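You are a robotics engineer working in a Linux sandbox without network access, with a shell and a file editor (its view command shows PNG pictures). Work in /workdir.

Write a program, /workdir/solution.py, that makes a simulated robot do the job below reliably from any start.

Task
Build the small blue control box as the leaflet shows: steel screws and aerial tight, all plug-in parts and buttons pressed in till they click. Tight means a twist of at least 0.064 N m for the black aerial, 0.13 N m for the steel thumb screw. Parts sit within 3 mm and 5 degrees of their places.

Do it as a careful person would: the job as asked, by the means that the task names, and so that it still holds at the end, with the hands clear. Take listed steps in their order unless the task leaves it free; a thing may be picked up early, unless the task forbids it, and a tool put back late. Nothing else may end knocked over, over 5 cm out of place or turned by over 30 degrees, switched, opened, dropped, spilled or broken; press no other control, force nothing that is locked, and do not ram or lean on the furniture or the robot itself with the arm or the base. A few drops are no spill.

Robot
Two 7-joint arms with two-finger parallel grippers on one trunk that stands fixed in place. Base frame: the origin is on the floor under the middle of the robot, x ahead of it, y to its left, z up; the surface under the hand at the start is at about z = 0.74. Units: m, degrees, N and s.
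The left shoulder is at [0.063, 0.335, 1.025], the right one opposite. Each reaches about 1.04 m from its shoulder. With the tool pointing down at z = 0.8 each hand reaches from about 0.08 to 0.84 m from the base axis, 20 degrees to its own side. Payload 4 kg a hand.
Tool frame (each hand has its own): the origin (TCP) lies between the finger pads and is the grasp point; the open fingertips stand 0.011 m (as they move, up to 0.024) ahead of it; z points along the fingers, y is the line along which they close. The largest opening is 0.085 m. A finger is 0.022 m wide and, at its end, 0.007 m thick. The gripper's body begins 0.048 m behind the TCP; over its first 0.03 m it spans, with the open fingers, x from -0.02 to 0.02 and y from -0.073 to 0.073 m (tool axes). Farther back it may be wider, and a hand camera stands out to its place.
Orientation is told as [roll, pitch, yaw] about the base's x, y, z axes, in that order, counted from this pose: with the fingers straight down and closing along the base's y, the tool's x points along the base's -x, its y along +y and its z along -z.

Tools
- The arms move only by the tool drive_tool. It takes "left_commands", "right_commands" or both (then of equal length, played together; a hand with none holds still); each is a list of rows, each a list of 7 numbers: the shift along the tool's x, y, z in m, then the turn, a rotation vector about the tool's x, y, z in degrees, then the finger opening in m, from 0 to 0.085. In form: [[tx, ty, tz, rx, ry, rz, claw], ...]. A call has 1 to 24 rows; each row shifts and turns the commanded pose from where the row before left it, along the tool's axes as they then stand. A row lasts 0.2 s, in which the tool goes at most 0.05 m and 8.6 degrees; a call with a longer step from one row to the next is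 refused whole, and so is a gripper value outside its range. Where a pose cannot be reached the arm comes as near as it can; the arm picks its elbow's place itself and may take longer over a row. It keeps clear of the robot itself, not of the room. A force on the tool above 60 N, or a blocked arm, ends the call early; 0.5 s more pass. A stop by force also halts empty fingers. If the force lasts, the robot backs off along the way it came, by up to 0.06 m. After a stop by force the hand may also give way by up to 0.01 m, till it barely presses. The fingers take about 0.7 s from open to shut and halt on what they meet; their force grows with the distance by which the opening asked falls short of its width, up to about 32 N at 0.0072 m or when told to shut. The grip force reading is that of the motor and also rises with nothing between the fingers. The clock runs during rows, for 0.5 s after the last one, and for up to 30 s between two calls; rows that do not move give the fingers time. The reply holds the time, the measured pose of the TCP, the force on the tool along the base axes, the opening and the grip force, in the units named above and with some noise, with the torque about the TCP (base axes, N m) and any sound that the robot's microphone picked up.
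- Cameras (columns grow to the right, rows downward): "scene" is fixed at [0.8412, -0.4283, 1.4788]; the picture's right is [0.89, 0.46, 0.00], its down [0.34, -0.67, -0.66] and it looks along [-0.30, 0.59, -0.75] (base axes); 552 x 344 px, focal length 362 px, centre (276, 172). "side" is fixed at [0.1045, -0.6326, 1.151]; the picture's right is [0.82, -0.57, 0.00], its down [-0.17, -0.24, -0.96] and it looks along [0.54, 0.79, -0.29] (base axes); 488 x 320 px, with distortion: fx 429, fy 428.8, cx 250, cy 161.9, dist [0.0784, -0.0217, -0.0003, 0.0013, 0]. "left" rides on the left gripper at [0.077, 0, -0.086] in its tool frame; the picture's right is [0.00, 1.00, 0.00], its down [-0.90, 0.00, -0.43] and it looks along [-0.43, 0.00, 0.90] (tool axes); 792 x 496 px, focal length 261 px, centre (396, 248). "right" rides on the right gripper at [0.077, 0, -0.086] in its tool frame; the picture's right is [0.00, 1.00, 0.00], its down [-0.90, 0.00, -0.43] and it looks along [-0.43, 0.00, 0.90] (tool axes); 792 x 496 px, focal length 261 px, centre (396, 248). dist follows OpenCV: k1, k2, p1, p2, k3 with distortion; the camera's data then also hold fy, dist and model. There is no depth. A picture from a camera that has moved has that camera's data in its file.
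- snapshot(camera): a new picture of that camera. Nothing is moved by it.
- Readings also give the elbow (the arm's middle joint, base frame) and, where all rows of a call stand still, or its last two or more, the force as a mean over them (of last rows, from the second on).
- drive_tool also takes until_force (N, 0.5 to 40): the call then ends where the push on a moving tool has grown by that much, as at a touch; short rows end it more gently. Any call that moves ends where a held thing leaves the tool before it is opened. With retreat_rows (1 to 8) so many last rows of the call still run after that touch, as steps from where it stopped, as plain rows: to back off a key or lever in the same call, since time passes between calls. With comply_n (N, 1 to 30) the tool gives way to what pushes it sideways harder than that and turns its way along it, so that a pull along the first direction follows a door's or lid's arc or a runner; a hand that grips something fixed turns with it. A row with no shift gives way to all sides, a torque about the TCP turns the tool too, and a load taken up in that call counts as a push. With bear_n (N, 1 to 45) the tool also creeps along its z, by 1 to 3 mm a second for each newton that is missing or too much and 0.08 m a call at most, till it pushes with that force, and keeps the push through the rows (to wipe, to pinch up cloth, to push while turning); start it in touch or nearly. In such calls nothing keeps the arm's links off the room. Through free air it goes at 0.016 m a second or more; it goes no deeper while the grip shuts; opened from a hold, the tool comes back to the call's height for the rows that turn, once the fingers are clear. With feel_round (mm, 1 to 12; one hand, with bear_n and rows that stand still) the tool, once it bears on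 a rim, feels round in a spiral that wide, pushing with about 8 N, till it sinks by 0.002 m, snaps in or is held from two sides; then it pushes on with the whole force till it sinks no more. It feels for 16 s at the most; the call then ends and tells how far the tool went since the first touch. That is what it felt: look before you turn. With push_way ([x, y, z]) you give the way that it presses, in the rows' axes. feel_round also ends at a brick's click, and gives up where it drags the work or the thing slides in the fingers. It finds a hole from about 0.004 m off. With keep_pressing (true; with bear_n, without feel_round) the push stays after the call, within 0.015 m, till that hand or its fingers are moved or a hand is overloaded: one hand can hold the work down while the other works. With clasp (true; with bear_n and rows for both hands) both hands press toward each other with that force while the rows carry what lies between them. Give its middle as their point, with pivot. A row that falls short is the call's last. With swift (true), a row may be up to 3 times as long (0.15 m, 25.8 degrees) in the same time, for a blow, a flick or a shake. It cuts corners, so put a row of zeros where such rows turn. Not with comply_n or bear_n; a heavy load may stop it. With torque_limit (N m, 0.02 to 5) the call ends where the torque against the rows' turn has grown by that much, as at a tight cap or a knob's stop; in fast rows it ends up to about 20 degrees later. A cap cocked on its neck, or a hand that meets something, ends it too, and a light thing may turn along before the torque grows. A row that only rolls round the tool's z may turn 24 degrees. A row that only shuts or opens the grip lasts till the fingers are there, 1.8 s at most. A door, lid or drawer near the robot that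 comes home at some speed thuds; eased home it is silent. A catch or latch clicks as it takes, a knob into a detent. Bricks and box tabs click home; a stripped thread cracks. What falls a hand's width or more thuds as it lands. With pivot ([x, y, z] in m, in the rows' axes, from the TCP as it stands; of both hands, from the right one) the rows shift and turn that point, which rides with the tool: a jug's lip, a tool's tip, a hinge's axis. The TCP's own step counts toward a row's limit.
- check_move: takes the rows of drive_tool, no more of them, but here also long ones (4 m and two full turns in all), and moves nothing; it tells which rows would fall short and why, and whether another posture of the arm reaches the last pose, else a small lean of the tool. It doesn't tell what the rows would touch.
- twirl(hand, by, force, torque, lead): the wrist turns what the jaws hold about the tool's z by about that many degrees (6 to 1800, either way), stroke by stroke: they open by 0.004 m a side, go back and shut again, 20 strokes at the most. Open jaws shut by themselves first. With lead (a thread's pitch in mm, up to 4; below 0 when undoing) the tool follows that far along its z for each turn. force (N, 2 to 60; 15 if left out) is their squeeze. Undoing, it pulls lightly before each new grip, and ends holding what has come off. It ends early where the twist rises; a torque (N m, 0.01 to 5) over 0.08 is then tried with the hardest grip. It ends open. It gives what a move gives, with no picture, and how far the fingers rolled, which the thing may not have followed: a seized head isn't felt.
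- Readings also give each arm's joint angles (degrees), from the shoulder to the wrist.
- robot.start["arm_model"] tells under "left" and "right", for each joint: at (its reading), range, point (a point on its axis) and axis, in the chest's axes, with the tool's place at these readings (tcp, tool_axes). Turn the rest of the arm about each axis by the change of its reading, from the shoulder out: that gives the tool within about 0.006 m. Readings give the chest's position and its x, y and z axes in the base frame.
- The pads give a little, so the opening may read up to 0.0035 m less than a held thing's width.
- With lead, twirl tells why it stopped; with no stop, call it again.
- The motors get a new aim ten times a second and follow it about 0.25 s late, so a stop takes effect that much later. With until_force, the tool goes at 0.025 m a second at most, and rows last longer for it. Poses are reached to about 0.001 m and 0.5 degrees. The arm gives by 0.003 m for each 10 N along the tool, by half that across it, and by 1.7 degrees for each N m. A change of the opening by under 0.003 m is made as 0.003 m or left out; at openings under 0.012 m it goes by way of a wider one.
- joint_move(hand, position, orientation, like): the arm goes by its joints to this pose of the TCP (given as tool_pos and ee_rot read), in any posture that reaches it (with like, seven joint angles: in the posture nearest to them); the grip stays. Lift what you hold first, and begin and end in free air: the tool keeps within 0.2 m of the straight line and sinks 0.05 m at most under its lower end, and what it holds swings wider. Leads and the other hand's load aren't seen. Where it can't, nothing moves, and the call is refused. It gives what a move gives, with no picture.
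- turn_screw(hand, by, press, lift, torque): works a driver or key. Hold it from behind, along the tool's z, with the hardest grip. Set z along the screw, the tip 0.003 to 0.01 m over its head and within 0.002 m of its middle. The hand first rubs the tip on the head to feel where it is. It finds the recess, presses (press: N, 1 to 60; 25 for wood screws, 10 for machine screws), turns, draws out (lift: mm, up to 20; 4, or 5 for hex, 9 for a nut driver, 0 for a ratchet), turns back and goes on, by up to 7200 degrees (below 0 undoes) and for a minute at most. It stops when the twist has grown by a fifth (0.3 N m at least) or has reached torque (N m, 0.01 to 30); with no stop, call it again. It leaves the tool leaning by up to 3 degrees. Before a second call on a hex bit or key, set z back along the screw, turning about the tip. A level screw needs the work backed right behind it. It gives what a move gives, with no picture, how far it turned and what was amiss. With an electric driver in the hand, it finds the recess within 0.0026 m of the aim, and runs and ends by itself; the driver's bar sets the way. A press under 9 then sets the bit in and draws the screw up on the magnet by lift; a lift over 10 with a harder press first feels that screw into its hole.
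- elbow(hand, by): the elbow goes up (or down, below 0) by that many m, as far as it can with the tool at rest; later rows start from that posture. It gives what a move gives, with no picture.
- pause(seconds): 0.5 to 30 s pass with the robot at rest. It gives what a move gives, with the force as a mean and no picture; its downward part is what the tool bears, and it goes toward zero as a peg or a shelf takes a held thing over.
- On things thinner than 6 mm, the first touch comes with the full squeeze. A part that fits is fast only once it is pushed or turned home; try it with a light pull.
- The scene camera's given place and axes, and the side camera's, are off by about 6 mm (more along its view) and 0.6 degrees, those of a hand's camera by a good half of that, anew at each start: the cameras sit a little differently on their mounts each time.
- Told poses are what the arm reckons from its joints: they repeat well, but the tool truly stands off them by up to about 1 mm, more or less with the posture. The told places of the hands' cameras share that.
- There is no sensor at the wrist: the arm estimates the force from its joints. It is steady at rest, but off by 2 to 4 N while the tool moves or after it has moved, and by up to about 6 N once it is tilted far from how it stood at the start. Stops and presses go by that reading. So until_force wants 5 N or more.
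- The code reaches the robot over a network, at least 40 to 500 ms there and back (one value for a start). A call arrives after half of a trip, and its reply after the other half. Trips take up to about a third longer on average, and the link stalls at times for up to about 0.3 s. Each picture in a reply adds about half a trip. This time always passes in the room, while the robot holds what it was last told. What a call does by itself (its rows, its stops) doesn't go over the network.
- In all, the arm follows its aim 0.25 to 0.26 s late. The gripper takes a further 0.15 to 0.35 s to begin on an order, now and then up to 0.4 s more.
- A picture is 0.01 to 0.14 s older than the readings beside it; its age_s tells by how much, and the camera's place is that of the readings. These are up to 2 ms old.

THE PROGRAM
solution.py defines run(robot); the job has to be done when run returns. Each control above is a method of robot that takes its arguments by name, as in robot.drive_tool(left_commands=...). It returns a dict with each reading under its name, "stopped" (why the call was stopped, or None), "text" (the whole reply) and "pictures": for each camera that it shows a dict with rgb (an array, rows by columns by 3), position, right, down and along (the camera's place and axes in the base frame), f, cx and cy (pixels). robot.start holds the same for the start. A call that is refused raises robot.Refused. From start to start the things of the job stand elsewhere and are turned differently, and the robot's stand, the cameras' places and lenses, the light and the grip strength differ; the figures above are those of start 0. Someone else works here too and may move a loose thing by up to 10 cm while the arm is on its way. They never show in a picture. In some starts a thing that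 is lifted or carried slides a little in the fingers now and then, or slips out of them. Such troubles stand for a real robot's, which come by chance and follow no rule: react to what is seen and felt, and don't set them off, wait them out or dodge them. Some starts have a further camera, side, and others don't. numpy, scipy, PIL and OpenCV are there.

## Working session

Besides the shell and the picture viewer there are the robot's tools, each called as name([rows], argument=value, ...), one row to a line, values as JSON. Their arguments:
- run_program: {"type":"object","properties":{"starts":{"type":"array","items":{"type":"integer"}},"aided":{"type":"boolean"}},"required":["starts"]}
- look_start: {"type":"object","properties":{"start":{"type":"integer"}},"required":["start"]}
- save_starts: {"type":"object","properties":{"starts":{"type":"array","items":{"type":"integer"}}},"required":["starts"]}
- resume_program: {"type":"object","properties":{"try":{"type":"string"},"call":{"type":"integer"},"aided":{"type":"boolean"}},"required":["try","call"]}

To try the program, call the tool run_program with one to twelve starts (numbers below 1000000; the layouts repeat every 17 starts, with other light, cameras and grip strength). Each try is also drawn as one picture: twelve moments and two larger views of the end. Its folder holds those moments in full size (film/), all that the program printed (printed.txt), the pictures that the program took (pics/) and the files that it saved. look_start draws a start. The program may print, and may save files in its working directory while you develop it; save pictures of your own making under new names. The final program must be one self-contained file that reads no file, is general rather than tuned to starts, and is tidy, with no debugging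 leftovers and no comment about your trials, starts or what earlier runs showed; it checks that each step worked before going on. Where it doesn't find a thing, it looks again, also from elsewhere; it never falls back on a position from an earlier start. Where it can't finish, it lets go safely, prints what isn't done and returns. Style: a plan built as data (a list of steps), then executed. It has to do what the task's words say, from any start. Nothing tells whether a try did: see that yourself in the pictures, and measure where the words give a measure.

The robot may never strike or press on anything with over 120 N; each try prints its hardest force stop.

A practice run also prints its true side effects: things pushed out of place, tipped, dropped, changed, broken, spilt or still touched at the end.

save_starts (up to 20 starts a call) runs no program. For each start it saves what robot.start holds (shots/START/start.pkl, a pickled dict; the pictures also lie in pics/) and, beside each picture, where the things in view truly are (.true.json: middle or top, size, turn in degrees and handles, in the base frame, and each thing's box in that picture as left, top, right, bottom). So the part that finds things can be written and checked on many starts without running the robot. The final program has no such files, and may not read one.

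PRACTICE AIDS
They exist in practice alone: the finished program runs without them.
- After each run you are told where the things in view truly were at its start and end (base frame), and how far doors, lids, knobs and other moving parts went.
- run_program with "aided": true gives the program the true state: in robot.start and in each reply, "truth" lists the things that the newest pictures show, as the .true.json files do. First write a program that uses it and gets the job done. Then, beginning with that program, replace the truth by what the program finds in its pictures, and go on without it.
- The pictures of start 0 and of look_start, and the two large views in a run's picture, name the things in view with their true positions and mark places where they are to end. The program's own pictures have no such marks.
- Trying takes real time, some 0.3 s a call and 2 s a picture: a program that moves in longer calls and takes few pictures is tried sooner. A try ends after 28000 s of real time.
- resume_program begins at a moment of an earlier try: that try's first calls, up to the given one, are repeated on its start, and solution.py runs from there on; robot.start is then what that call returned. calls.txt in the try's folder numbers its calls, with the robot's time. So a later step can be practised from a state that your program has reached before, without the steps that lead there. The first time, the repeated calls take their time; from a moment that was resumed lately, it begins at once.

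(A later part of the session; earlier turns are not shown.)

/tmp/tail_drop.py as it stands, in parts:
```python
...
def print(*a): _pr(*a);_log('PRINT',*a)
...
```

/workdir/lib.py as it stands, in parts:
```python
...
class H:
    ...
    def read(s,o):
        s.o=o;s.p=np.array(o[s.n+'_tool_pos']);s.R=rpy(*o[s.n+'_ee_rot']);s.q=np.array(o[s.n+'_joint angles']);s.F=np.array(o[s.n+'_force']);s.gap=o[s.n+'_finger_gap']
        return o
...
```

run_program(starts=[150,151,152,153,154,155,156,157,158,159,160,161])

```text
start 150: the program ran to its end; ended at 1668 s after 695 calls; force stops 0; side effects: none; picture: runs/049_start150/film.png
truly, at the start (base frame, m): blue control box middle [0.643, 0.198, 0.762], turned 176.0 degrees; circuit board middle [0.369, 0.211, 0.75], turned 161.0 degrees; blue box lid middle [0.72, -0.118, 0.756], turned 98.0 degrees; orange relay middle [0.529, 0.381, 0.753], turned 73.0 degrees; radio card middle [0.714, 0.412, 0.759], turned -120.0 degrees; battery pack middle [0.493, 0.132, 0.754], turned -130.0 degrees; steel thumb screw middle [0.806, 0.303, 0.752], turned -64.0 degrees; steel thumb screw middle [0.589, 0.448, 0.752], turned 129.0 degrees; marker tile middle [0.452, 0.042, 0.747], turned 82.0 degrees; green run button middle [0.494, -0.003, 0.747], turned -105.0 degrees; white home button middle [0.624, 0.068, 0.747], turned -114.0 degrees; black grip button middle [0.522, -0.118, 0.747], turned 102.0 degrees; red stop mushroom middle [0.593, 0.011, 0.754], turned 117.0 degrees; black aerial middle [0.708, 0.319, 0.791], turned -120.0 degrees; board rest middle [0.456, 0.203, 0.746], turned -92.0 degrees; small parts holder middle [0.717, 0.378, 0.751], turned -120.0 degrees
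truly, at the end (base frame, m): blue control box middle [0.64, 0.2, 0.762], turned 176.0 degrees; circuit board middle [0.625, 0.205, 0.762], turned 176.0 degrees; blue box lid middle [0.64, 0.2, 0.794], turned 176.0 degrees; orange relay middle [0.6, 0.214, 0.77], turned -4.0 degrees; battery pack middle [0.692, 0.19, 0.76], turned 176.0 degrees; steel thumb screw middle [0.568, 0.161, 0.79], turned -99.0 degrees; steel thumb screw middle [0.712, 0.239, 0.79], turned 83.0 degrees; marker tile middle [0.602, 0.187, 0.796], turned 176.0 degrees; green run button middle [0.674, 0.226, 0.8], turned -66.0 degrees; white home button middle [0.63, 0.229, 0.8], turned -102.0 degrees; black grip button middle [0.587, 0.232, 0.8], turned 143.0 degrees; red stop mushroom middle [0.643, 0.182, 0.816], turned 128.0 degrees; black aerial middle [0.698, 0.16, 0.829], turned -134.0 degrees; board rest middle [0.456, 0.203, 0.746], turned -92.0 degrees; marker plate middle [0.545, -0.402, 0.774], turned -90.0 degrees; marker plate holder middle [0.545, -0.402, 0.747], turned -90.0 degrees
green button: the green button has shifted in the fingers

start 151: the program ran to its end; ended at 1837 s after 719 calls; force stops 0; side effects: none; picture: runs/049_start151/film.png
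truly, at the start (base frame, m): blue control box middle [0.711, 0.1, 0.762], turned -4.0 degrees; circuit board middle [0.457, 0.223, 0.75], turned 12.0 degrees; blue box lid middle [0.745, -0.087, 0.756], turned -107.0 degrees; orange relay middle [0.465, 0.066, 0.753], turned 153.0 degrees; radio card middle [0.74, 0.308, 0.759], turned -93.0 degrees; battery pack middle [0.667, 0.341, 0.754], turned 86.0 degrees; steel thumb screw middle [0.766, 0.424, 0.752], turned -125.0 degrees; steel thumb screw middle [0.632, 0.383, 0.752], turned 46.0 degrees; marker tile middle [0.681, 0.206, 0.747], turned -44.0 degrees; green run button middle [0.473, 0.133, 0.747], turned -126.0 degrees; white home button middle [0.448, -0.145, 0.747], turned 90.0 degrees; black grip button middle [0.567, -0.127, 0.747], turned 13.0 degrees; red stop mushroom middle [0.561, -0.074, 0.754], turned 90.0 degrees; black aerial middle [0.777, 0.223, 0.791], turned -93.0 degrees; board rest middle [0.58, 0.275, 0.746], turned -90.0 degrees; brass pinion middle [0.575, -0.295, 0.75], turned -90.0 degrees
truly, at the end (base frame, m): blue control box middle [0.665, 0.089, 0.762], turned 61.0 degrees; circuit board middle [0.677, 0.101, 0.762], turned 61.0 degrees; blue box lid middle [0.665, 0.089, 0.794], turned 61.0 degrees; orange relay middle [0.696, 0.119, 0.77], turned -119.0 degrees; radio card middle [0.653, 0.11, 0.769], turned -118.0 degrees; battery pack middle [0.635, 0.046, 0.76], turned 62.0 degrees; steel thumb screw middle [0.66, 0.171, 0.79], turned -96.0 degrees; steel thumb screw middle [0.671, 0.007, 0.79], turned -8.0 degrees; marker tile middle [0.669, 0.129, 0.796], turned 62.0 degrees; green run button middle [0.675, 0.047, 0.8], turned -125.0 degrees; white home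 button middle [0.696, 0.086, 0.8], turned 121.0 degrees; black grip button middle [0.717, 0.125, 0.8], turned 44.0 degrees; red stop mushroom middle [0.648, 0.094, 0.816], turned 107.0 degrees; black aerial middle [0.605, 0.054, 0.829], turned -99.0 degrees; marker plate middle [0.545, -0.452, 0.774], turned -90.0 degrees; marker plate holder middle [0.545, -0.452, 0.747], turned -90.0 degrees
first screw: the fingers did not close on the first screw

start 152: the program ran to its end; ended at 1485 s after 608 calls; force stops 0; side effects: none; picture: runs/049_start152/film.png
truly, at the start (base frame, m): blue control box middle [0.604, 0.07, 0.762], turned -86.0 degrees; circuit board middle [0.469, 0.081, 0.75], turned -116.0 degrees; blue box lid middle [0.685, -0.21, 0.756], turned -85.0 degrees; orange relay middle [0.466, 0.26, 0.753], turned 137.0 degrees; radio card middle [0.686, 0.291, 0.759], turned -84.0 degrees; battery pack middle [0.565, 0.288, 0.754], turned 106.0 degrees; steel thumb screw middle [0.788, 0.308, 0.752], turned 47.0 degrees; steel thumb screw middle [0.669, -0.053, 0.752], turned -168.0 degrees; marker tile middle [0.473, -0.003, 0.747], turned -67.0 degrees; green run button middle [0.723, 0.116, 0.747], turned -110.0 degrees; white home button middle [0.52, -0.091, 0.747], turned -60.0 degrees; black grip button middle [0.581, -0.162, 0.747], turned 22.0 degrees; red stop mushroom middle [0.513, -0.221, 0.754], turned 167.0 degrees; black aerial middle [0.737, 0.213, 0.791], turned -84.0 degrees; board rest middle [0.53, 0.225, 0.746], turned -90.0 degrees; small parts holder middle [0.709, 0.265, 0.751], turned -84.0 degrees
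truly, at the end (base frame, m): blue control box middle [0.594, 0.071, 0.762], turned -93.0 degrees; circuit board middle [0.589, 0.055, 0.762], turned -93.0 degrees; blue box lid middle [0.594, 0.07, 0.794], turned -93.0 degrees; orange relay middle [0.58, 0.03, 0.77], turned 87.0 degrees; radio card middle [0.615, 0.057, 0.769], turned -93.0 degrees; battery pack middle [0.602, 0.122, 0.76], turned 88.0 degrees; steel thumb screw middle [0.553, 0.142, 0.79], turned 3.0 degrees; steel thumb screw middle [0.635, 0.0, 0.79], turned 109.0 degrees; marker tile middle [0.609, 0.033, 0.796], turned -93.0 degrees; green run button middle [0.568, 0.104, 0.8], turned -112.0 degrees; white home button middle [0.566, 0.06, 0.8], turned -48.0 degrees; black grip button middle [0.564, 0.016, 0.8], turned 35.0 degrees; red stop mushroom middle [0.612, 0.073, 0.816], turned -165.0 degrees; black aerial middle [0.633, 0.129, 0.829], turned -103.0 degrees; marker plate middle [0.495, -0.502, 0.774], turned -90.0 degrees; gripper motor middle [0.525, -0.42, 0.764], turned -82.0 degrees

start 153: the program ran to its end; ended at 1545 s after 674 calls; force stops 0; side effects: none; picture: runs/049_start153/film.png
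truly, at the start (base frame, m): blue control box middle [0.6, 0.059, 0.762], turned -88.0 degrees; circuit board middle [0.435, 0.255, 0.75], turned 138.0 degrees; blue box lid middle [0.622, -0.136, 0.756], turned -91.0 degrees; orange relay middle [0.408, 0.013, 0.753], turned -117.0 degrees; radio card middle [0.694, 0.285, 0.759], turned -95.0 degrees; battery pack middle [0.455, 0.112, 0.754], turned -77.0 degrees; steel thumb screw middle [0.522, 0.33, 0.752], turned -149.0 degrees; steel thumb screw middle [0.633, 0.369, 0.752], turned 15.0 degrees; marker tile middle [0.737, 0.082, 0.747], turned -90.0 degrees; green run button middle [0.515, -0.066, 0.747], turned -106.0 degrees; white home button middle [0.695, -0.023, 0.747], turned -151.0 degrees; black grip button middle [0.459, 0.172, 0.747], turned -23.0 degrees; red stop mushroom middle [0.495, 0.015, 0.754], turned -73.0 degrees; black aerial middle [0.729, 0.199, 0.791], turned -95.0 degrees; board rest middle [0.53, 0.225, 0.746], turned -90.0 degrees; small parts holder middle [0.712, 0.256, 0.751], turned -95.0 degrees
truly, at the end (base frame, m): blue control box middle [0.596, 0.061, 0.762], turned -98.0 degrees; circuit board middle [0.59, 0.046, 0.762], turned -98.0 degrees; blue box lid middle [0.596, 0.061, 0.794], turned -98.0 degrees; orange relay middle [0.578, 0.022, 0.77], turned -99.0 degrees; radio card middle [0.615, 0.046, 0.769], turned -98.0 degrees; battery pack middle [0.61, 0.112, 0.76], turned -98.0 degrees; steel thumb screw middle [0.63, -0.014, 0.79], turned 137.0 degrees; steel thumb screw middle [0.563, 0.136, 0.79], turned -42.0 degrees; marker tile middle [0.607, 0.023, 0.796], turned -98.0 degrees; green run button middle [0.573, 0.097, 0.8], turned -100.0 degrees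; white home button middle [0.567, 0.054, 0.8], turned -145.0 degrees; black grip button middle [0.561, 0.01, 0.8], turned -32.0 degrees; red stop mushroom middle [0.615, 0.063, 0.816], turned -59.0 degrees; black aerial middle [0.641, 0.116, 0.829], turned -97.0 degrees; marker plate middle [0.495, -0.502, 0.774], turned -90.0 degrees; gripper motor middle [0.525, -0.42, 0.764], turned -82.0 degrees
mushroom: the fingers did not close on the mushroom

start 154: the program ran to its end; ended at 1694 s after 709 calls; force stops 0; side effects: none; picture: runs/049_start154/film.png
truly, at the start (base frame, m): blue control box middle [0.605, 0.06, 0.762], turned -90.0 degrees; circuit board middle [0.529, 0.217, 0.762], turned 23.0 degrees; blue box lid middle [0.426, 0.027, 0.756], turned -8.0 degrees; orange relay middle [0.421, 0.245, 0.753], turned -136.0 degrees; radio card middle [0.659, 0.277, 0.759], turned -93.0 degrees; battery pack middle [0.793, 0.343, 0.754], turned -57.0 degrees; steel thumb screw middle [0.733, -0.005, 0.752], turned 22.0 degrees; steel thumb screw middle [0.756, 0.187, 0.752], turned 105.0 degrees; marker tile middle [0.714, 0.061, 0.747], turned -78.0 degrees; green run button middle [0.728, 0.12, 0.747], turned 91.0 degrees; white home button middle [0.687, -0.076, 0.747], turned -66.0 degrees; black grip button middle [0.505, -0.151, 0.747], turned 5.0 degrees; red stop mushroom middle [0.416, -0.114, 0.754], turned -26.0 degrees; black aerial middle [0.696, 0.192, 0.791], turned -93.0 degrees; brass pinion middle [0.525, -0.345, 0.75], turned -90.0 degrees; board rest middle [0.5, 0.232, 0.746], turned -113.0 degrees
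truly, at the end (base frame, m): blue control box middle [0.596, 0.063, 0.762], turned -95.0 degrees; circuit board middle [0.591, 0.047, 0.762], turned -95.0 degrees; blue box lid middle [0.596, 0.063, 0.794], turned -95.0 degrees; orange relay middle [0.581, 0.023, 0.77], turned -95.0 degrees; radio card middle [0.616, 0.049, 0.769], turned -95.0 degrees; battery pack middle [0.607, 0.114, 0.76], turned -95.0 degrees; steel thumb screw middle [0.633, -0.01, 0.79], turned -15.0 degrees; steel thumb screw middle [0.559, 0.136, 0.79], turned 73.0 degrees; marker tile middle [0.609, 0.025, 0.796], turned -95.0 degrees; green run button middle [0.571, 0.097, 0.8], turned 84.0 degrees; white home button middle [0.567, 0.053, 0.8], turned -42.0 degrees; black grip button middle [0.563, 0.01, 0.8], turned 14.0 degrees; red stop mushroom middle [0.615, 0.065, 0.816], turned -1.0 degrees; black aerial middle [0.638, 0.119, 0.829], turned -93.0 degrees; marker plate middle [0.495, -0.502, 0.774], turned -90.0 degrees; gripper motor middle [0.525, -0.42, 0.764], turned -82.0 degrees
battery: the battery slipped out of the fingers

start 155: the program ran to its end; ended at 2000 s after 764 calls; force stops 0; side effects: none; picture: runs/049_start155/film.png
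truly, at the start (base frame, m): blue control box middle [0.674, 0.165, 0.762], turned -94.0 degrees; circuit board middle [0.513, 0.162, 0.75], turned -65.0 degrees; blue box lid middle [0.711, -0.026, 0.756], turned -80.0 degrees; orange relay middle [0.523, 0.263, 0.753], turned -112.0 degrees; radio card middle [0.733, 0.379, 0.759], turned -101.0 degrees; battery pack middle [0.794, 0.165, 0.754], turned -26.0 degrees; steel thumb screw middle [0.582, 0.471, 0.752], turned -127.0 degrees; steel thumb screw middle [0.554, 0.388, 0.752], turned -83.0 degrees; marker tile middle [0.609, -0.123, 0.747], turned -133.0 degrees; green run button middle [0.555, -0.013, 0.747], turned 30.0 degrees; white home button middle [0.786, 0.221, 0.747], turned 98.0 degrees; black grip button middle [0.767, -0.165, 0.747], turned -34.0 degrees; red stop mushroom middle [0.475, -0.127, 0.754], turned -11.0 degrees; black aerial middle [0.759, 0.29, 0.791], turned -101.0 degrees; board rest middle [0.58, 0.325, 0.746], turned -90.0 degrees; small parts holder middle [0.748, 0.348, 0.751], turned -101.0 degrees
truly, at the end (base frame, m): blue control box middle [0.666, 0.168, 0.762], turned -95.0 degrees; circuit board middle [0.661, 0.152, 0.762], turned -95.0 degrees; blue box lid middle [0.666, 0.168, 0.794], turned -95.0 degrees; orange relay middle [0.651, 0.128, 0.77], turned -95.0 degrees; battery pack middle [0.676, 0.219, 0.76], turned -95.0 degrees; steel thumb screw middle [0.704, 0.096, 0.79], turned -147.0 degrees; steel thumb screw middle [0.628, 0.24, 0.79], turned -132.0 degrees; marker tile middle [0.679, 0.129, 0.796], turned -95.0 degrees; green run button middle [0.641, 0.202, 0.8], turned 55.0 degrees; white home button middle [0.637, 0.158, 0.8], turned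 93.0 degrees; black grip button middle [0.634, 0.114, 0.8], turned -8.0 degrees; red stop mushroom middle [0.685, 0.17, 0.816], turned 29.0 degrees; black aerial middle [0.707, 0.224, 0.829], turned -105.0 degrees; marker plate middle [0.545, -0.402, 0.774], turned -90.0 degrees; marker plate holder middle [0.545, -0.402, 0.747], turned -90.0 degrees; gripper motor middle [0.575, -0.32, 0.764], turned -82.0 degrees
board: the board slipped out of the fingers
relay: the relay slipped out of the fingers

start 156: the program ran to its end; ended at 1518 s after 633 calls; force stops 0; side effects: none; picture: runs/049_start156/film.png
truly, at the start (base frame, m): blue control box middle [0.684, 0.019, 0.762], turned 176.0 degrees; circuit board middle [0.406, 0.214, 0.75], turned -94.0 degrees; blue box lid middle [0.495, -0.195, 0.756], turned -6.0 degrees; orange relay middle [0.537, 0.037, 0.753], turned -31.0 degrees; radio card middle [0.645, 0.283, 0.759], turned -116.0 degrees; battery pack middle [0.468, 0.318, 0.754], turned -136.0 degrees; steel thumb screw middle [0.739, 0.368, 0.752], turned 24.0 degrees; steel thumb screw middle [0.477, 0.107, 0.752], turned 180.0 degrees; marker tile middle [0.483, -0.037, 0.747], turned -103.0 degrees; green run button middle [0.496, -0.095, 0.747], turned -97.0 degrees; white home button middle [0.413, 0.031, 0.747], turned 11.0 degrees; black grip button middle [0.674, 0.119, 0.747], turned 94.0 degrees; red stop mushroom middle [0.661, -0.113, 0.754], turned -84.0 degrees; black aerial middle [0.647, 0.19, 0.791], turned -116.0 degrees; board rest middle [0.53, 0.225, 0.746], turned -90.0 degrees; brass pinion middle [0.525, -0.345, 0.75], turned -90.0 degrees
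truly, at the end (base frame, m): blue control box middle [0.652, 0.015, 0.762], turned -94.0 degrees; circuit board middle [0.647, -0.001, 0.762], turned -95.0 degrees; blue box lid middle [0.652, 0.015, 0.794], turned -94.0 degrees; orange relay middle [0.637, -0.026, 0.77], turned -94.0 degrees; radio card middle [0.672, 0.001, 0.769], turned -94.0 degrees; battery pack middle [0.662, 0.066, 0.76], turned -95.0 degrees; steel thumb screw middle [0.69, -0.058, 0.79], turned -70.0 degrees; steel thumb screw middle [0.613, 0.087, 0.79], turned 140.0 degrees; marker tile middle [0.665, -0.023, 0.796], turned -94.0 degrees; green run button middle [0.626, 0.049, 0.8], turned -72.0 degrees; white home button middle [0.623, 0.005, 0.8], turned 21.0 degrees; black grip button middle [0.62, -0.039, 0.8], turned 91.0 degrees; red stop mushroom middle [0.67, 0.017, 0.816], turned -74.0 degrees; black aerial middle [0.692, 0.072, 0.829], turned -120.0 degrees; marker plate middle [0.495, -0.502, 0.774], turned -90.0 degrees; brass pinion middle [0.525, -0.345, 0.75], turned -90.0 degrees

start 157: the program ran to its end; ended at 1509 s after 629 calls; force stops 0; side effects: none; picture: runs/049_start157/film.png
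truly, at the start (base frame, m): blue control box middle [0.738, 0.147, 0.762], turned 89.0 degrees; circuit board middle [0.521, 0.254, 0.75], turned -39.0 degrees; blue box lid middle [0.775, -0.075, 0.756], turned -73.0 degrees; orange relay middle [0.611, 0.121, 0.753], turned 127.0 degrees; radio card middle [0.773, 0.414, 0.759], turned -101.0 degrees; battery pack middle [0.657, 0.442, 0.754], turned -31.0 degrees; steel thumb screw middle [0.569, 0.117, 0.752], turned 55.0 degrees; steel thumb screw middle [0.742, 0.262, 0.752], turned 126.0 degrees; marker tile middle [0.583, 0.007, 0.747], turned -153.0 degrees; green run button middle [0.506, -0.087, 0.747], turned -177.0 degrees; white home button middle [0.614, 0.233, 0.747], turned -23.0 degrees; black grip button middle [0.556, 0.064, 0.747], turned -158.0 degrees; red stop mushroom middle [0.616, -0.179, 0.754], turned -118.0 degrees; black aerial middle [0.798, 0.324, 0.791], turned -101.0 degrees; board rest middle [0.63, 0.325, 0.746], turned -90.0 degrees; brass pinion middle [0.625, -0.245, 0.75], turned -90.0 degrees
truly, at the end (base frame, m): blue control box middle [0.467, 0.129, 0.762], turned 56.0 degrees; circuit board middle [0.479, 0.14, 0.762], turned 57.0 degrees; blue box lid middle [0.467, 0.129, 0.794], turned 57.0 degrees; orange relay middle [0.499, 0.157, 0.77], turned 56.0 degrees; radio card middle [0.456, 0.151, 0.769], turned -124.0 degrees; battery pack middle [0.433, 0.089, 0.76], turned -124.0 degrees; steel thumb screw middle [0.465, 0.047, 0.79], turned 10.0 degrees; steel thumb screw middle [0.468, 0.211, 0.79], turned 48.0 degrees; marker tile middle [0.474, 0.169, 0.796], turned 57.0 degrees; green run button middle [0.473, 0.087, 0.8], turned -165.0 degrees; white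 home button middle [0.497, 0.124, 0.8], turned -41.0 degrees; black grip button middle [0.521, 0.161, 0.8], turned -146.0 degrees; red stop mushroom middle [0.45, 0.136, 0.816], turned -91.0 degrees; black aerial middle [0.404, 0.099, 0.829], turned -134.0 degrees; marker plate holder middle [0.595, -0.402, 0.747], turned -90.0 degrees; gripper motor middle [0.625, -0.32, 0.764], turned -82.0 degrees

start 158: the program ran to its end; ended at 1466 s after 654 calls; force stops 0; side effects: none; picture: runs/049_start158/film.png
truly, at the start (base frame, m): blue control box middle [0.675, 0.02, 0.762], turned -81.0 degrees; circuit board middle [0.452, -0.043, 0.75], turned -124.0 degrees; blue box lid middle [0.645, -0.189, 0.756], turned -69.0 degrees; orange relay middle [0.463, 0.08, 0.753], turned 127.0 degrees; radio card middle [0.741, 0.264, 0.759], turned -85.0 degrees; battery pack middle [0.571, 0.151, 0.754], turned -26.0 degrees; steel thumb screw middle [0.647, 0.293, 0.752], turned 84.0 degrees; steel thumb screw middle [0.477, 0.232, 0.752], turned -30.0 degrees; marker tile middle [0.792, 0.029, 0.747], turned -39.0 degrees; green run button middle [0.509, -0.014, 0.747], turned -178.0 degrees; white home button middle [0.651, 0.147, 0.747], turned 5.0 degrees; black grip button middle [0.513, -0.279, 0.747], turned -91.0 degrees; red stop mushroom middle [0.786, -0.061, 0.754], turned -41.0 degrees; black aerial middle [0.791, 0.185, 0.791], turned -85.0 degrees; board rest middle [0.58, 0.225, 0.746], turned -90.0 degrees; small parts holder middle [0.764, 0.237, 0.751], turned -85.0 degrees
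truly, at the end (base frame, m): blue control box middle [0.649, 0.016, 0.762], turned -95.0 degrees; circuit board middle [0.644, 0.0, 0.762], turned -95.0 degrees; blue box lid middle [0.65, 0.016, 0.794], turned -95.0 degrees; orange relay middle [0.634, -0.024, 0.77], turned 85.0 degrees; radio card middle [0.669, 0.002, 0.769], turned -95.0 degrees; battery pack middle [0.66, 0.067, 0.76], turned -95.0 degrees; steel thumb screw middle [0.612, 0.089, 0.79], turned 35.0 degrees; steel thumb screw middle [0.686, -0.057, 0.79], turned -140.0 degrees; marker tile middle [0.662, -0.023, 0.796], turned -95.0 degrees; green run button middle [0.625, 0.05, 0.8], turned -169.0 degrees; white home button middle [0.621, 0.006, 0.8], turned -1.0 degrees; black grip button middle [0.616, -0.037, 0.8], turned -67.0 degrees; red stop mushroom middle [0.668, 0.018, 0.816], turned -32.0 degrees; black aerial middle [0.691, 0.072, 0.829], turned -86.0 degrees; marker plate middle [0.545, -0.502, 0.774], turned -90.0 degrees; gripper motor middle [0.575, -0.42, 0.764], turned -82.0 degrees
relay: the relay is not where it was

start 159: the program ran to its end; ended at 1509 s after 604 calls; force stops 0; side effects: none; picture: runs/049_start159/film.png
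truly, at the start (base frame, m): blue control box middle [0.402, 0.055, 0.762], turned -92.0 degrees; circuit board middle [0.465, 0.357, 0.75], turned -91.0 degrees; blue box lid middle [0.598, -0.229, 0.756], turned 1.0 degrees; orange relay middle [0.546, -0.044, 0.753], turned -79.0 degrees; radio card middle [0.673, 0.293, 0.759], turned -93.0 degrees; battery pack middle [0.591, 0.065, 0.754], turned -23.0 degrees; steel thumb screw middle [0.512, 0.155, 0.752], turned -95.0 degrees; steel thumb screw middle [0.462, 0.257, 0.752], turned 145.0 degrees; marker tile middle [0.601, 0.24, 0.747], turned 176.0 degrees; green run button middle [0.38, -0.197, 0.747], turned -139.0 degrees; white home button middle [0.441, -0.105, 0.747], turned 42.0 degrees; black grip button middle [0.575, -0.139, 0.747], turned 157.0 degrees; red stop mushroom middle [0.708, -0.039, 0.754], turned 158.0 degrees; black aerial middle [0.71, 0.208, 0.791], turned -93.0 degrees; brass pinion middle [0.525, -0.345, 0.75], turned -90.0 degrees; board rest middle [0.53, 0.225, 0.746], turned -90.0 degrees
truly, at the end (base frame, m): blue control box middle [0.398, 0.055, 0.762], turned -98.0 degrees; circuit board middle [0.391, 0.039, 0.762], turned -98.0 degrees; blue box lid middle [0.398, 0.055, 0.794], turned -98.0 degrees; orange relay middle [0.38, 0.016, 0.77], turned -98.0 degrees; radio card middle [0.417, 0.04, 0.77], turned -97.0 degrees; battery pack middle [0.411, 0.105, 0.76], turned -98.0 degrees; steel thumb screw middle [0.364, 0.129, 0.79], turned -141.0 degrees; steel thumb screw middle [0.432, -0.02, 0.79], turned 79.0 degrees; marker tile middle [0.409, 0.016, 0.796], turned -98.0 degrees; green run button middle [0.375, 0.091, 0.8], turned -117.0 degrees; white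 home button middle [0.369, 0.047, 0.8], turned 64.0 degrees; black grip button middle [0.363, 0.004, 0.8], turned 179.0 degrees; red stop mushroom middle [0.417, 0.056, 0.816], turned 165.0 degrees; black aerial middle [0.442, 0.109, 0.829], turned -124.0 degrees; marker plate middle [0.495, -0.502, 0.774], turned -90.0 degrees; gripper motor middle [0.525, -0.42, 0.764], turned -82.0 degrees

start 160: the program ran to its end; ended at 1824 s after 739 calls; force stops 0; side effects: none; picture: runs/049_start160/film.png
truly, at the start (base frame, m): blue control box middle [0.697, 0.054, 0.762], turned 120.0 degrees; circuit board middle [0.422, 0.011, 0.75], turned -171.0 degrees; blue box lid middle [0.639, -0.181, 0.756], turned -68.0 degrees; orange relay middle [0.617, 0.225, 0.753], turned -15.0 degrees; radio card middle [0.72, 0.279, 0.759], turned -100.0 degrees; battery pack middle [0.424, 0.209, 0.754], turned -105.0 degrees; steel thumb screw middle [0.581, -0.04, 0.752], turned -7.0 degrees; steel thumb screw middle [0.434, 0.146, 0.752], turned 171.0 degrees; marker tile middle [0.548, 0.13, 0.747], turned 149.0 degrees; green run button middle [0.499, 0.046, 0.747], turned 104.0 degrees; white home button middle [0.553, 0.035, 0.747], turned -15.0 degrees; black grip button middle [0.446, -0.067, 0.747], turned -166.0 degrees; red stop mushroom middle [0.494, -0.145, 0.754], turned -139.0 degrees; black aerial middle [0.747, 0.191, 0.791], turned -100.0 degrees; board rest middle [0.53, 0.225, 0.746], turned -90.0 degrees; brass pinion middle [0.525, -0.345, 0.75], turned -90.0 degrees
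truly, at the end (base frame, m): blue control box middle [0.647, 0.053, 0.762], turned 55.0 degrees; circuit board middle [0.66, 0.064, 0.762], turned 55.0 degrees; blue box lid middle [0.647, 0.054, 0.794], turned 55.0 degrees; orange relay middle [0.681, 0.08, 0.77], turned -125.0 degrees; radio card middle [0.637, 0.075, 0.769], turned -125.0 degrees; battery pack middle [0.612, 0.014, 0.76], turned -125.0 degrees; steel thumb screw middle [0.643, -0.029, 0.79], turned -43.0 degrees; steel thumb screw middle [0.651, 0.135, 0.79], turned 104.0 degrees; marker tile middle [0.655, 0.093, 0.796], turned 55.0 degrees; green run button middle [0.651, 0.011, 0.8], turned 114.0 degrees; white home button middle [0.677, 0.047, 0.8], turned -21.0 degrees; black grip button middle [0.702, 0.083, 0.8], turned -141.0 degrees; red stop mushroom middle [0.63, 0.061, 0.816], turned -114.0 degrees; black aerial middle [0.583, 0.025, 0.829], turned -117.0 degrees; marker plate middle [0.495, -0.502, 0.774], turned -90.0 degrees; gripper motor middle [0.525, -0.42, 0.764], turned -82.0 degrees
relay: the relay is not where it was
battery: the battery slipped out of the fingers

start 161: the program ran to its end; ended at 1613 s after 614 calls; force stops 0; side effects: none; picture: runs/049_start161/film.png
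truly, at the start (base frame, m): blue control box middle [0.661, 0.059, 0.762], turned 91.0 degrees; circuit board middle [0.484, 0.293, 0.759], turned 28.0 degrees; blue box lid middle [0.692, -0.139, 0.756], turned -93.0 degrees; orange relay middle [0.582, 0.355, 0.753], turned 21.0 degrees; radio card middle [0.677, 0.301, 0.759], turned -93.0 degrees; battery pack middle [0.381, 0.248, 0.754], turned -43.0 degrees; steel thumb screw middle [0.51, 0.153, 0.752], turned 104.0 degrees; steel thumb screw middle [0.541, 0.045, 0.752], turned -10.0 degrees; marker tile middle [0.554, -0.115, 0.747], turned -119.0 degrees; green run button middle [0.549, -0.205, 0.747], turned 131.0 degrees; white home button middle [0.524, -0.041, 0.747], turned 3.0 degrees; black grip button middle [0.382, 0.001, 0.747], turned -179.0 degrees; red stop mushroom middle [0.434, -0.082, 0.754], turned -118.0 degrees; black aerial middle [0.715, 0.216, 0.791], turned -93.0 degrees; board rest middle [0.51, 0.245, 0.746], turned -100.0 degrees; small parts holder middle [0.695, 0.272, 0.751], turned -93.0 degrees
truly, at the end (base frame, m): blue control box middle [0.649, 0.063, 0.762], turned 69.0 degrees; circuit board middle [0.658, 0.077, 0.762], turned 69.0 degrees; blue box lid middle [0.649, 0.063, 0.794], turned 69.0 degrees; orange relay middle [0.675, 0.097, 0.77], turned 69.0 degrees; battery pack middle [0.624, 0.017, 0.76], turned -111.0 degrees; steel thumb screw middle [0.665, -0.017, 0.79], turned 40.0 degrees; steel thumb screw middle [0.632, 0.143, 0.79], turned -58.0 degrees; marker tile middle [0.647, 0.103, 0.796], turned 69.0 degrees; green run button middle [0.664, 0.023, 0.8], turned 155.0 degrees; white home button middle [0.679, 0.064, 0.8], turned 27.0 degrees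; black grip button middle [0.695, 0.105, 0.8], turned -155.0 degrees; red stop mushroom middle [0.631, 0.066, 0.816], turned -95.0 degrees; black aerial middle [0.594, 0.02, 0.829], turned -110.0 degrees; marker plate middle [0.495, -0.502, 0.774], turned -90.0 degrees; gripper motor middle [0.525, -0.42, 0.764], turned -82.0 degrees; brass pinion middle [0.525, -0.345, 0.75], turned -90.0 degrees
```

```bash
cd /workdir; ls runs/049_start150 | head -20; python3 - <<'EOF'
s=open('/tmp/chk.py').read()
a=s.index('D={');b=s.index('S=[')
D='''D={
150:"640 200 176,625 205 176,640 200 176,600 214 -4,,692 190 176,568 161,712 239,602 187 176,674 226,630 229,587 232,643 182,698 160",
151:"665 89 61,677 101 61,665 89 61,696 119 -119,653 110 -118,635 46 62,660 171,671 7,669 129 62,675 47,696 86,717 125,648 94,605 54",
152:"594 71 -93,589 55 -93,594 70 -93,580 30 87,615 57 -93,602 122 88,553 142,635 0,609 33 -93,568 104,566 60,564 16,612 73,633 129",
153:"596 61 -98,590 46 -98,596 61 -98,578 22 -99,615 46 -98,610 112 -98,630 -14,563 136,607 23 -98,573 97,567 54,561 10,615 63,641 116",
154:"596 63 -95,591 47 -95,596 63 -95,581 23 -95,616 49 -95,607 114 -95,633 -10,559 136,609 25 -95,571 97,567 53,563 10,615 65,638 119",
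155:"666 168 -95,661 152 -95,666 168 -95,651 128 -95,,676 219 -95,704 96,628 240,679 129 -95,641 202,637 158,634 114,685 170,707 224",
156:"652 15 -94,647 -1 -95,652 15 -94,637 -26 -94,672 1 -94,662 66 -95,690 -58,613 87,665 -23 -94,626 49,623 5,620 -39,670 17,692 72",
157:"467 129 56,479 140 57,467 129 57,499 157 56,456 151 -124,433 89 -124,465 47,468 211,474 169 57,473 87,497 124,521 161,450 136,404 99",
158:"649 16 -95,644 0 -95,650 16 -95,634 -24 85,669 2 -95,660 67 -95,612 89,686 -57,662 -23 -95,625 50,621 6,616 -37,668 18,691 72",
159:"398 55 -98,391 39 -98,398 55 -98,380 16 -98,417 40 -97,411 105 -98,364 129,432 -20,409 16 -98,375 91,369 47,363 4,417 56,442 109",
160:"647 53 55,660 64 55,647 54 55,681 80 -125,637 75 -125,612 14 -125,643 -29,651 135,655 93 55,651 11,677 47,702 83,630 61,583 25",
161:"649 63 69,658 77 69,649 63 69,675 97 69,,624 17 -111,665 -17,632 143,647 103 69,664 23,679 64,695 105,631 66,594 20"}
'''
exec(s[:a]+D+s[b:])
EOF
python3 - <<'EOF'
import cv2,glob,numpy as np
# the last hand picture before the lid goes on that shows the open box: find by most purple pixels next to yellow
ims=[]
for s in (150,155,161):
    d=f'/workdir/runs/049_start{s}'
    calls=[l.split() for l in open(d+'/calls.txt')]
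    pics=sorted((f for f in glob.glob(d+'/pics/*.png') if '/000_' not in f),key=lambda f:int(f.split('/')[-1].split('_')[0]))
    snaps=[k for k,c in enumerate(calls) if 'snapshot' in c[2]]
    tw=[k for k,c in enumerate(calls) if 'twirl' in c[2]][0]
    bears=[k for k,l in enumerate(open(d+'/calls.txt')) if 'bear_n' in l and k<tw]
    print(s,len(pics),len(snaps),bears,tw)
    if not bears: print(open(d+'/calls.txt').read()[:300]);continue
    i=max(j for j,k in enumerate(snaps) if k<bears[-1])
    for j in (i-1,i): ims.append(cv2.imread(pics[j])[40:400,156:636])
if ims: cv2.imwrite('/workdir/view/cards.png',np.vstack([np.hstack(ims[0::2]),np.hstack(ims[1::2])]))
EOF
```

```text
calls.txt
film
film.png
pics
printed.txt
solution.py
150 max mm 0.9 max deg 0 13
151 max mm 1.1 max deg 1 14
152 max mm 1.1 max deg 1 14
153 max mm 1.2 max deg 1 14
154 max mm 1.1 max deg 0 14
155 max mm 1.0 max deg 0 13
156 max mm 1.5 max deg 1 14
157 max mm 1.3 max deg 1 14
158 max mm 1.1 max deg 0 14
159 max mm 1.1 max deg 1 14
160 max mm 1.0 max deg 0 14
161 max mm 0.9 max deg 0 13Traceback (most recent call last):
  File "<stdin>", line 9, in <module>
IndexError: list index out of range
```

View /workdir/runs/049_start155/film.png

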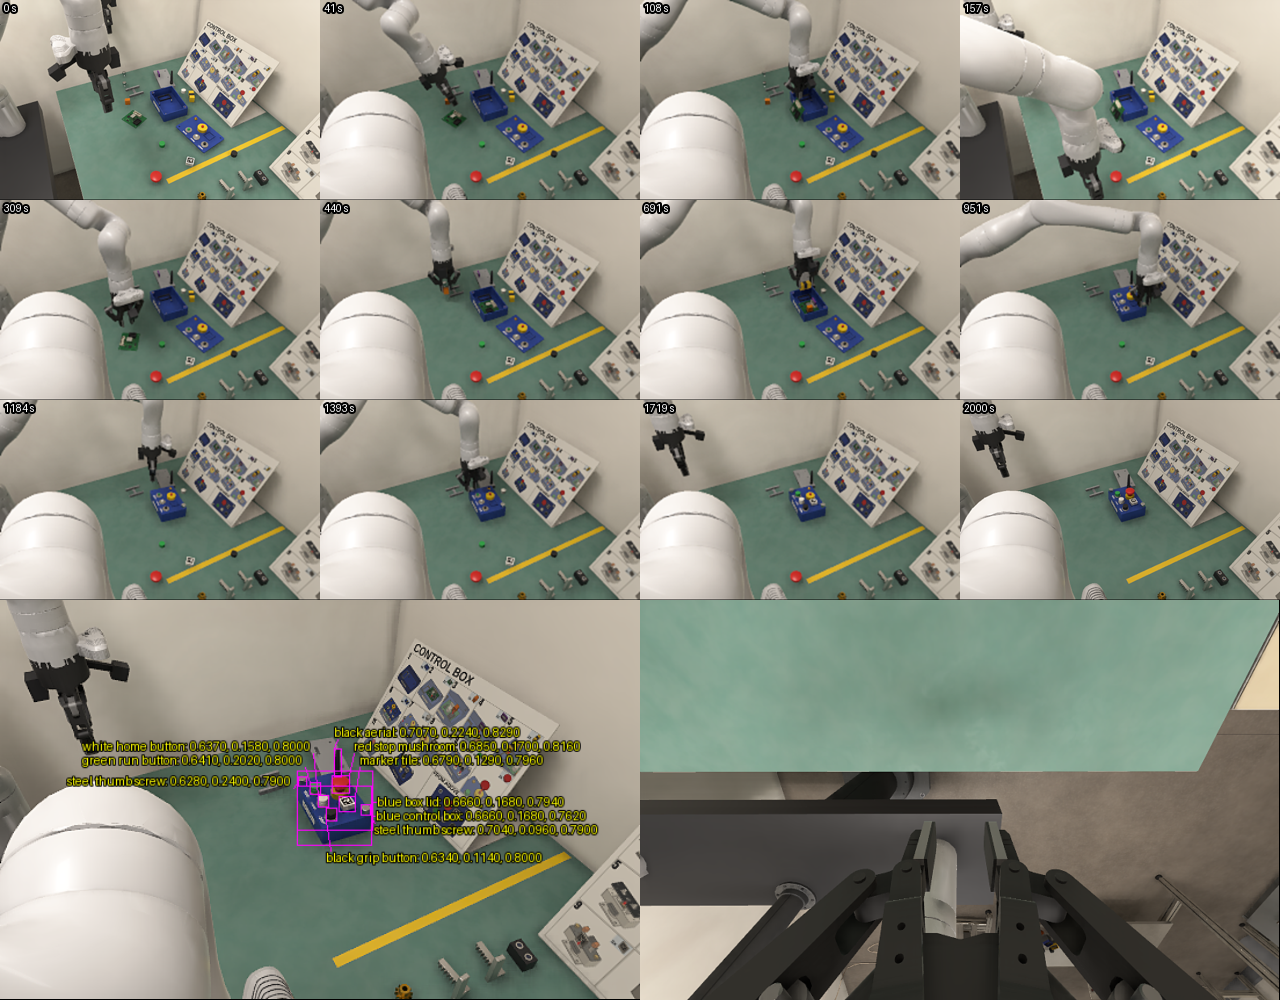

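```bash
cd /workdir; head -3 runs/049_start150/calls.txt | cut -c1-200; grep -n -m2 twirl runs/049_start150/calls.txt | cut -c1-200; grep -c bear runs/049_start150/calls.txt; python3 - <<'EOF'
import cv2,glob,numpy as np
ims=[]
for s in (150,155,161):
    d=f'/workdir/runs/049_start{s}'
    calls=open(d+'/calls.txt').read().splitlines()
    pics=sorted((f for f in glob.glob(d+'/pics/*.png') if '/000_' not in f),key=lambda f:int(f.split('/')[-1].split('_')[0]))
    snaps=[k for k,c in enumerate(calls) if 'snapshot' in c]
    tw=[k for k,c in enumerate(calls) if 'twirl' in c][0]
    before=[j for j,k in enumerate(snaps) if k<tw]
    print(s,len(pics),len(snaps),len(before))
    ims.append([cv2.resize(cv2.imread(pics[j])[20:400,150:650],None,fx=.62,fy=.62,interpolation=cv2.INTER_AREA) for j in before[-16:-6:2]])
cv2.imwrite('/workdir/view/cards.png',np.vstack([np.hstack(r) for r in ims]))
EOF
```

```text
1 1.2 s drive_tool
2 2.1 s drive_tool
3 9.1 s joint_move
197:197 357.7 s twirl
201:201 380.0 s twirl
0
150 152 152 39
155 167 167 82
161 127 127 43
```

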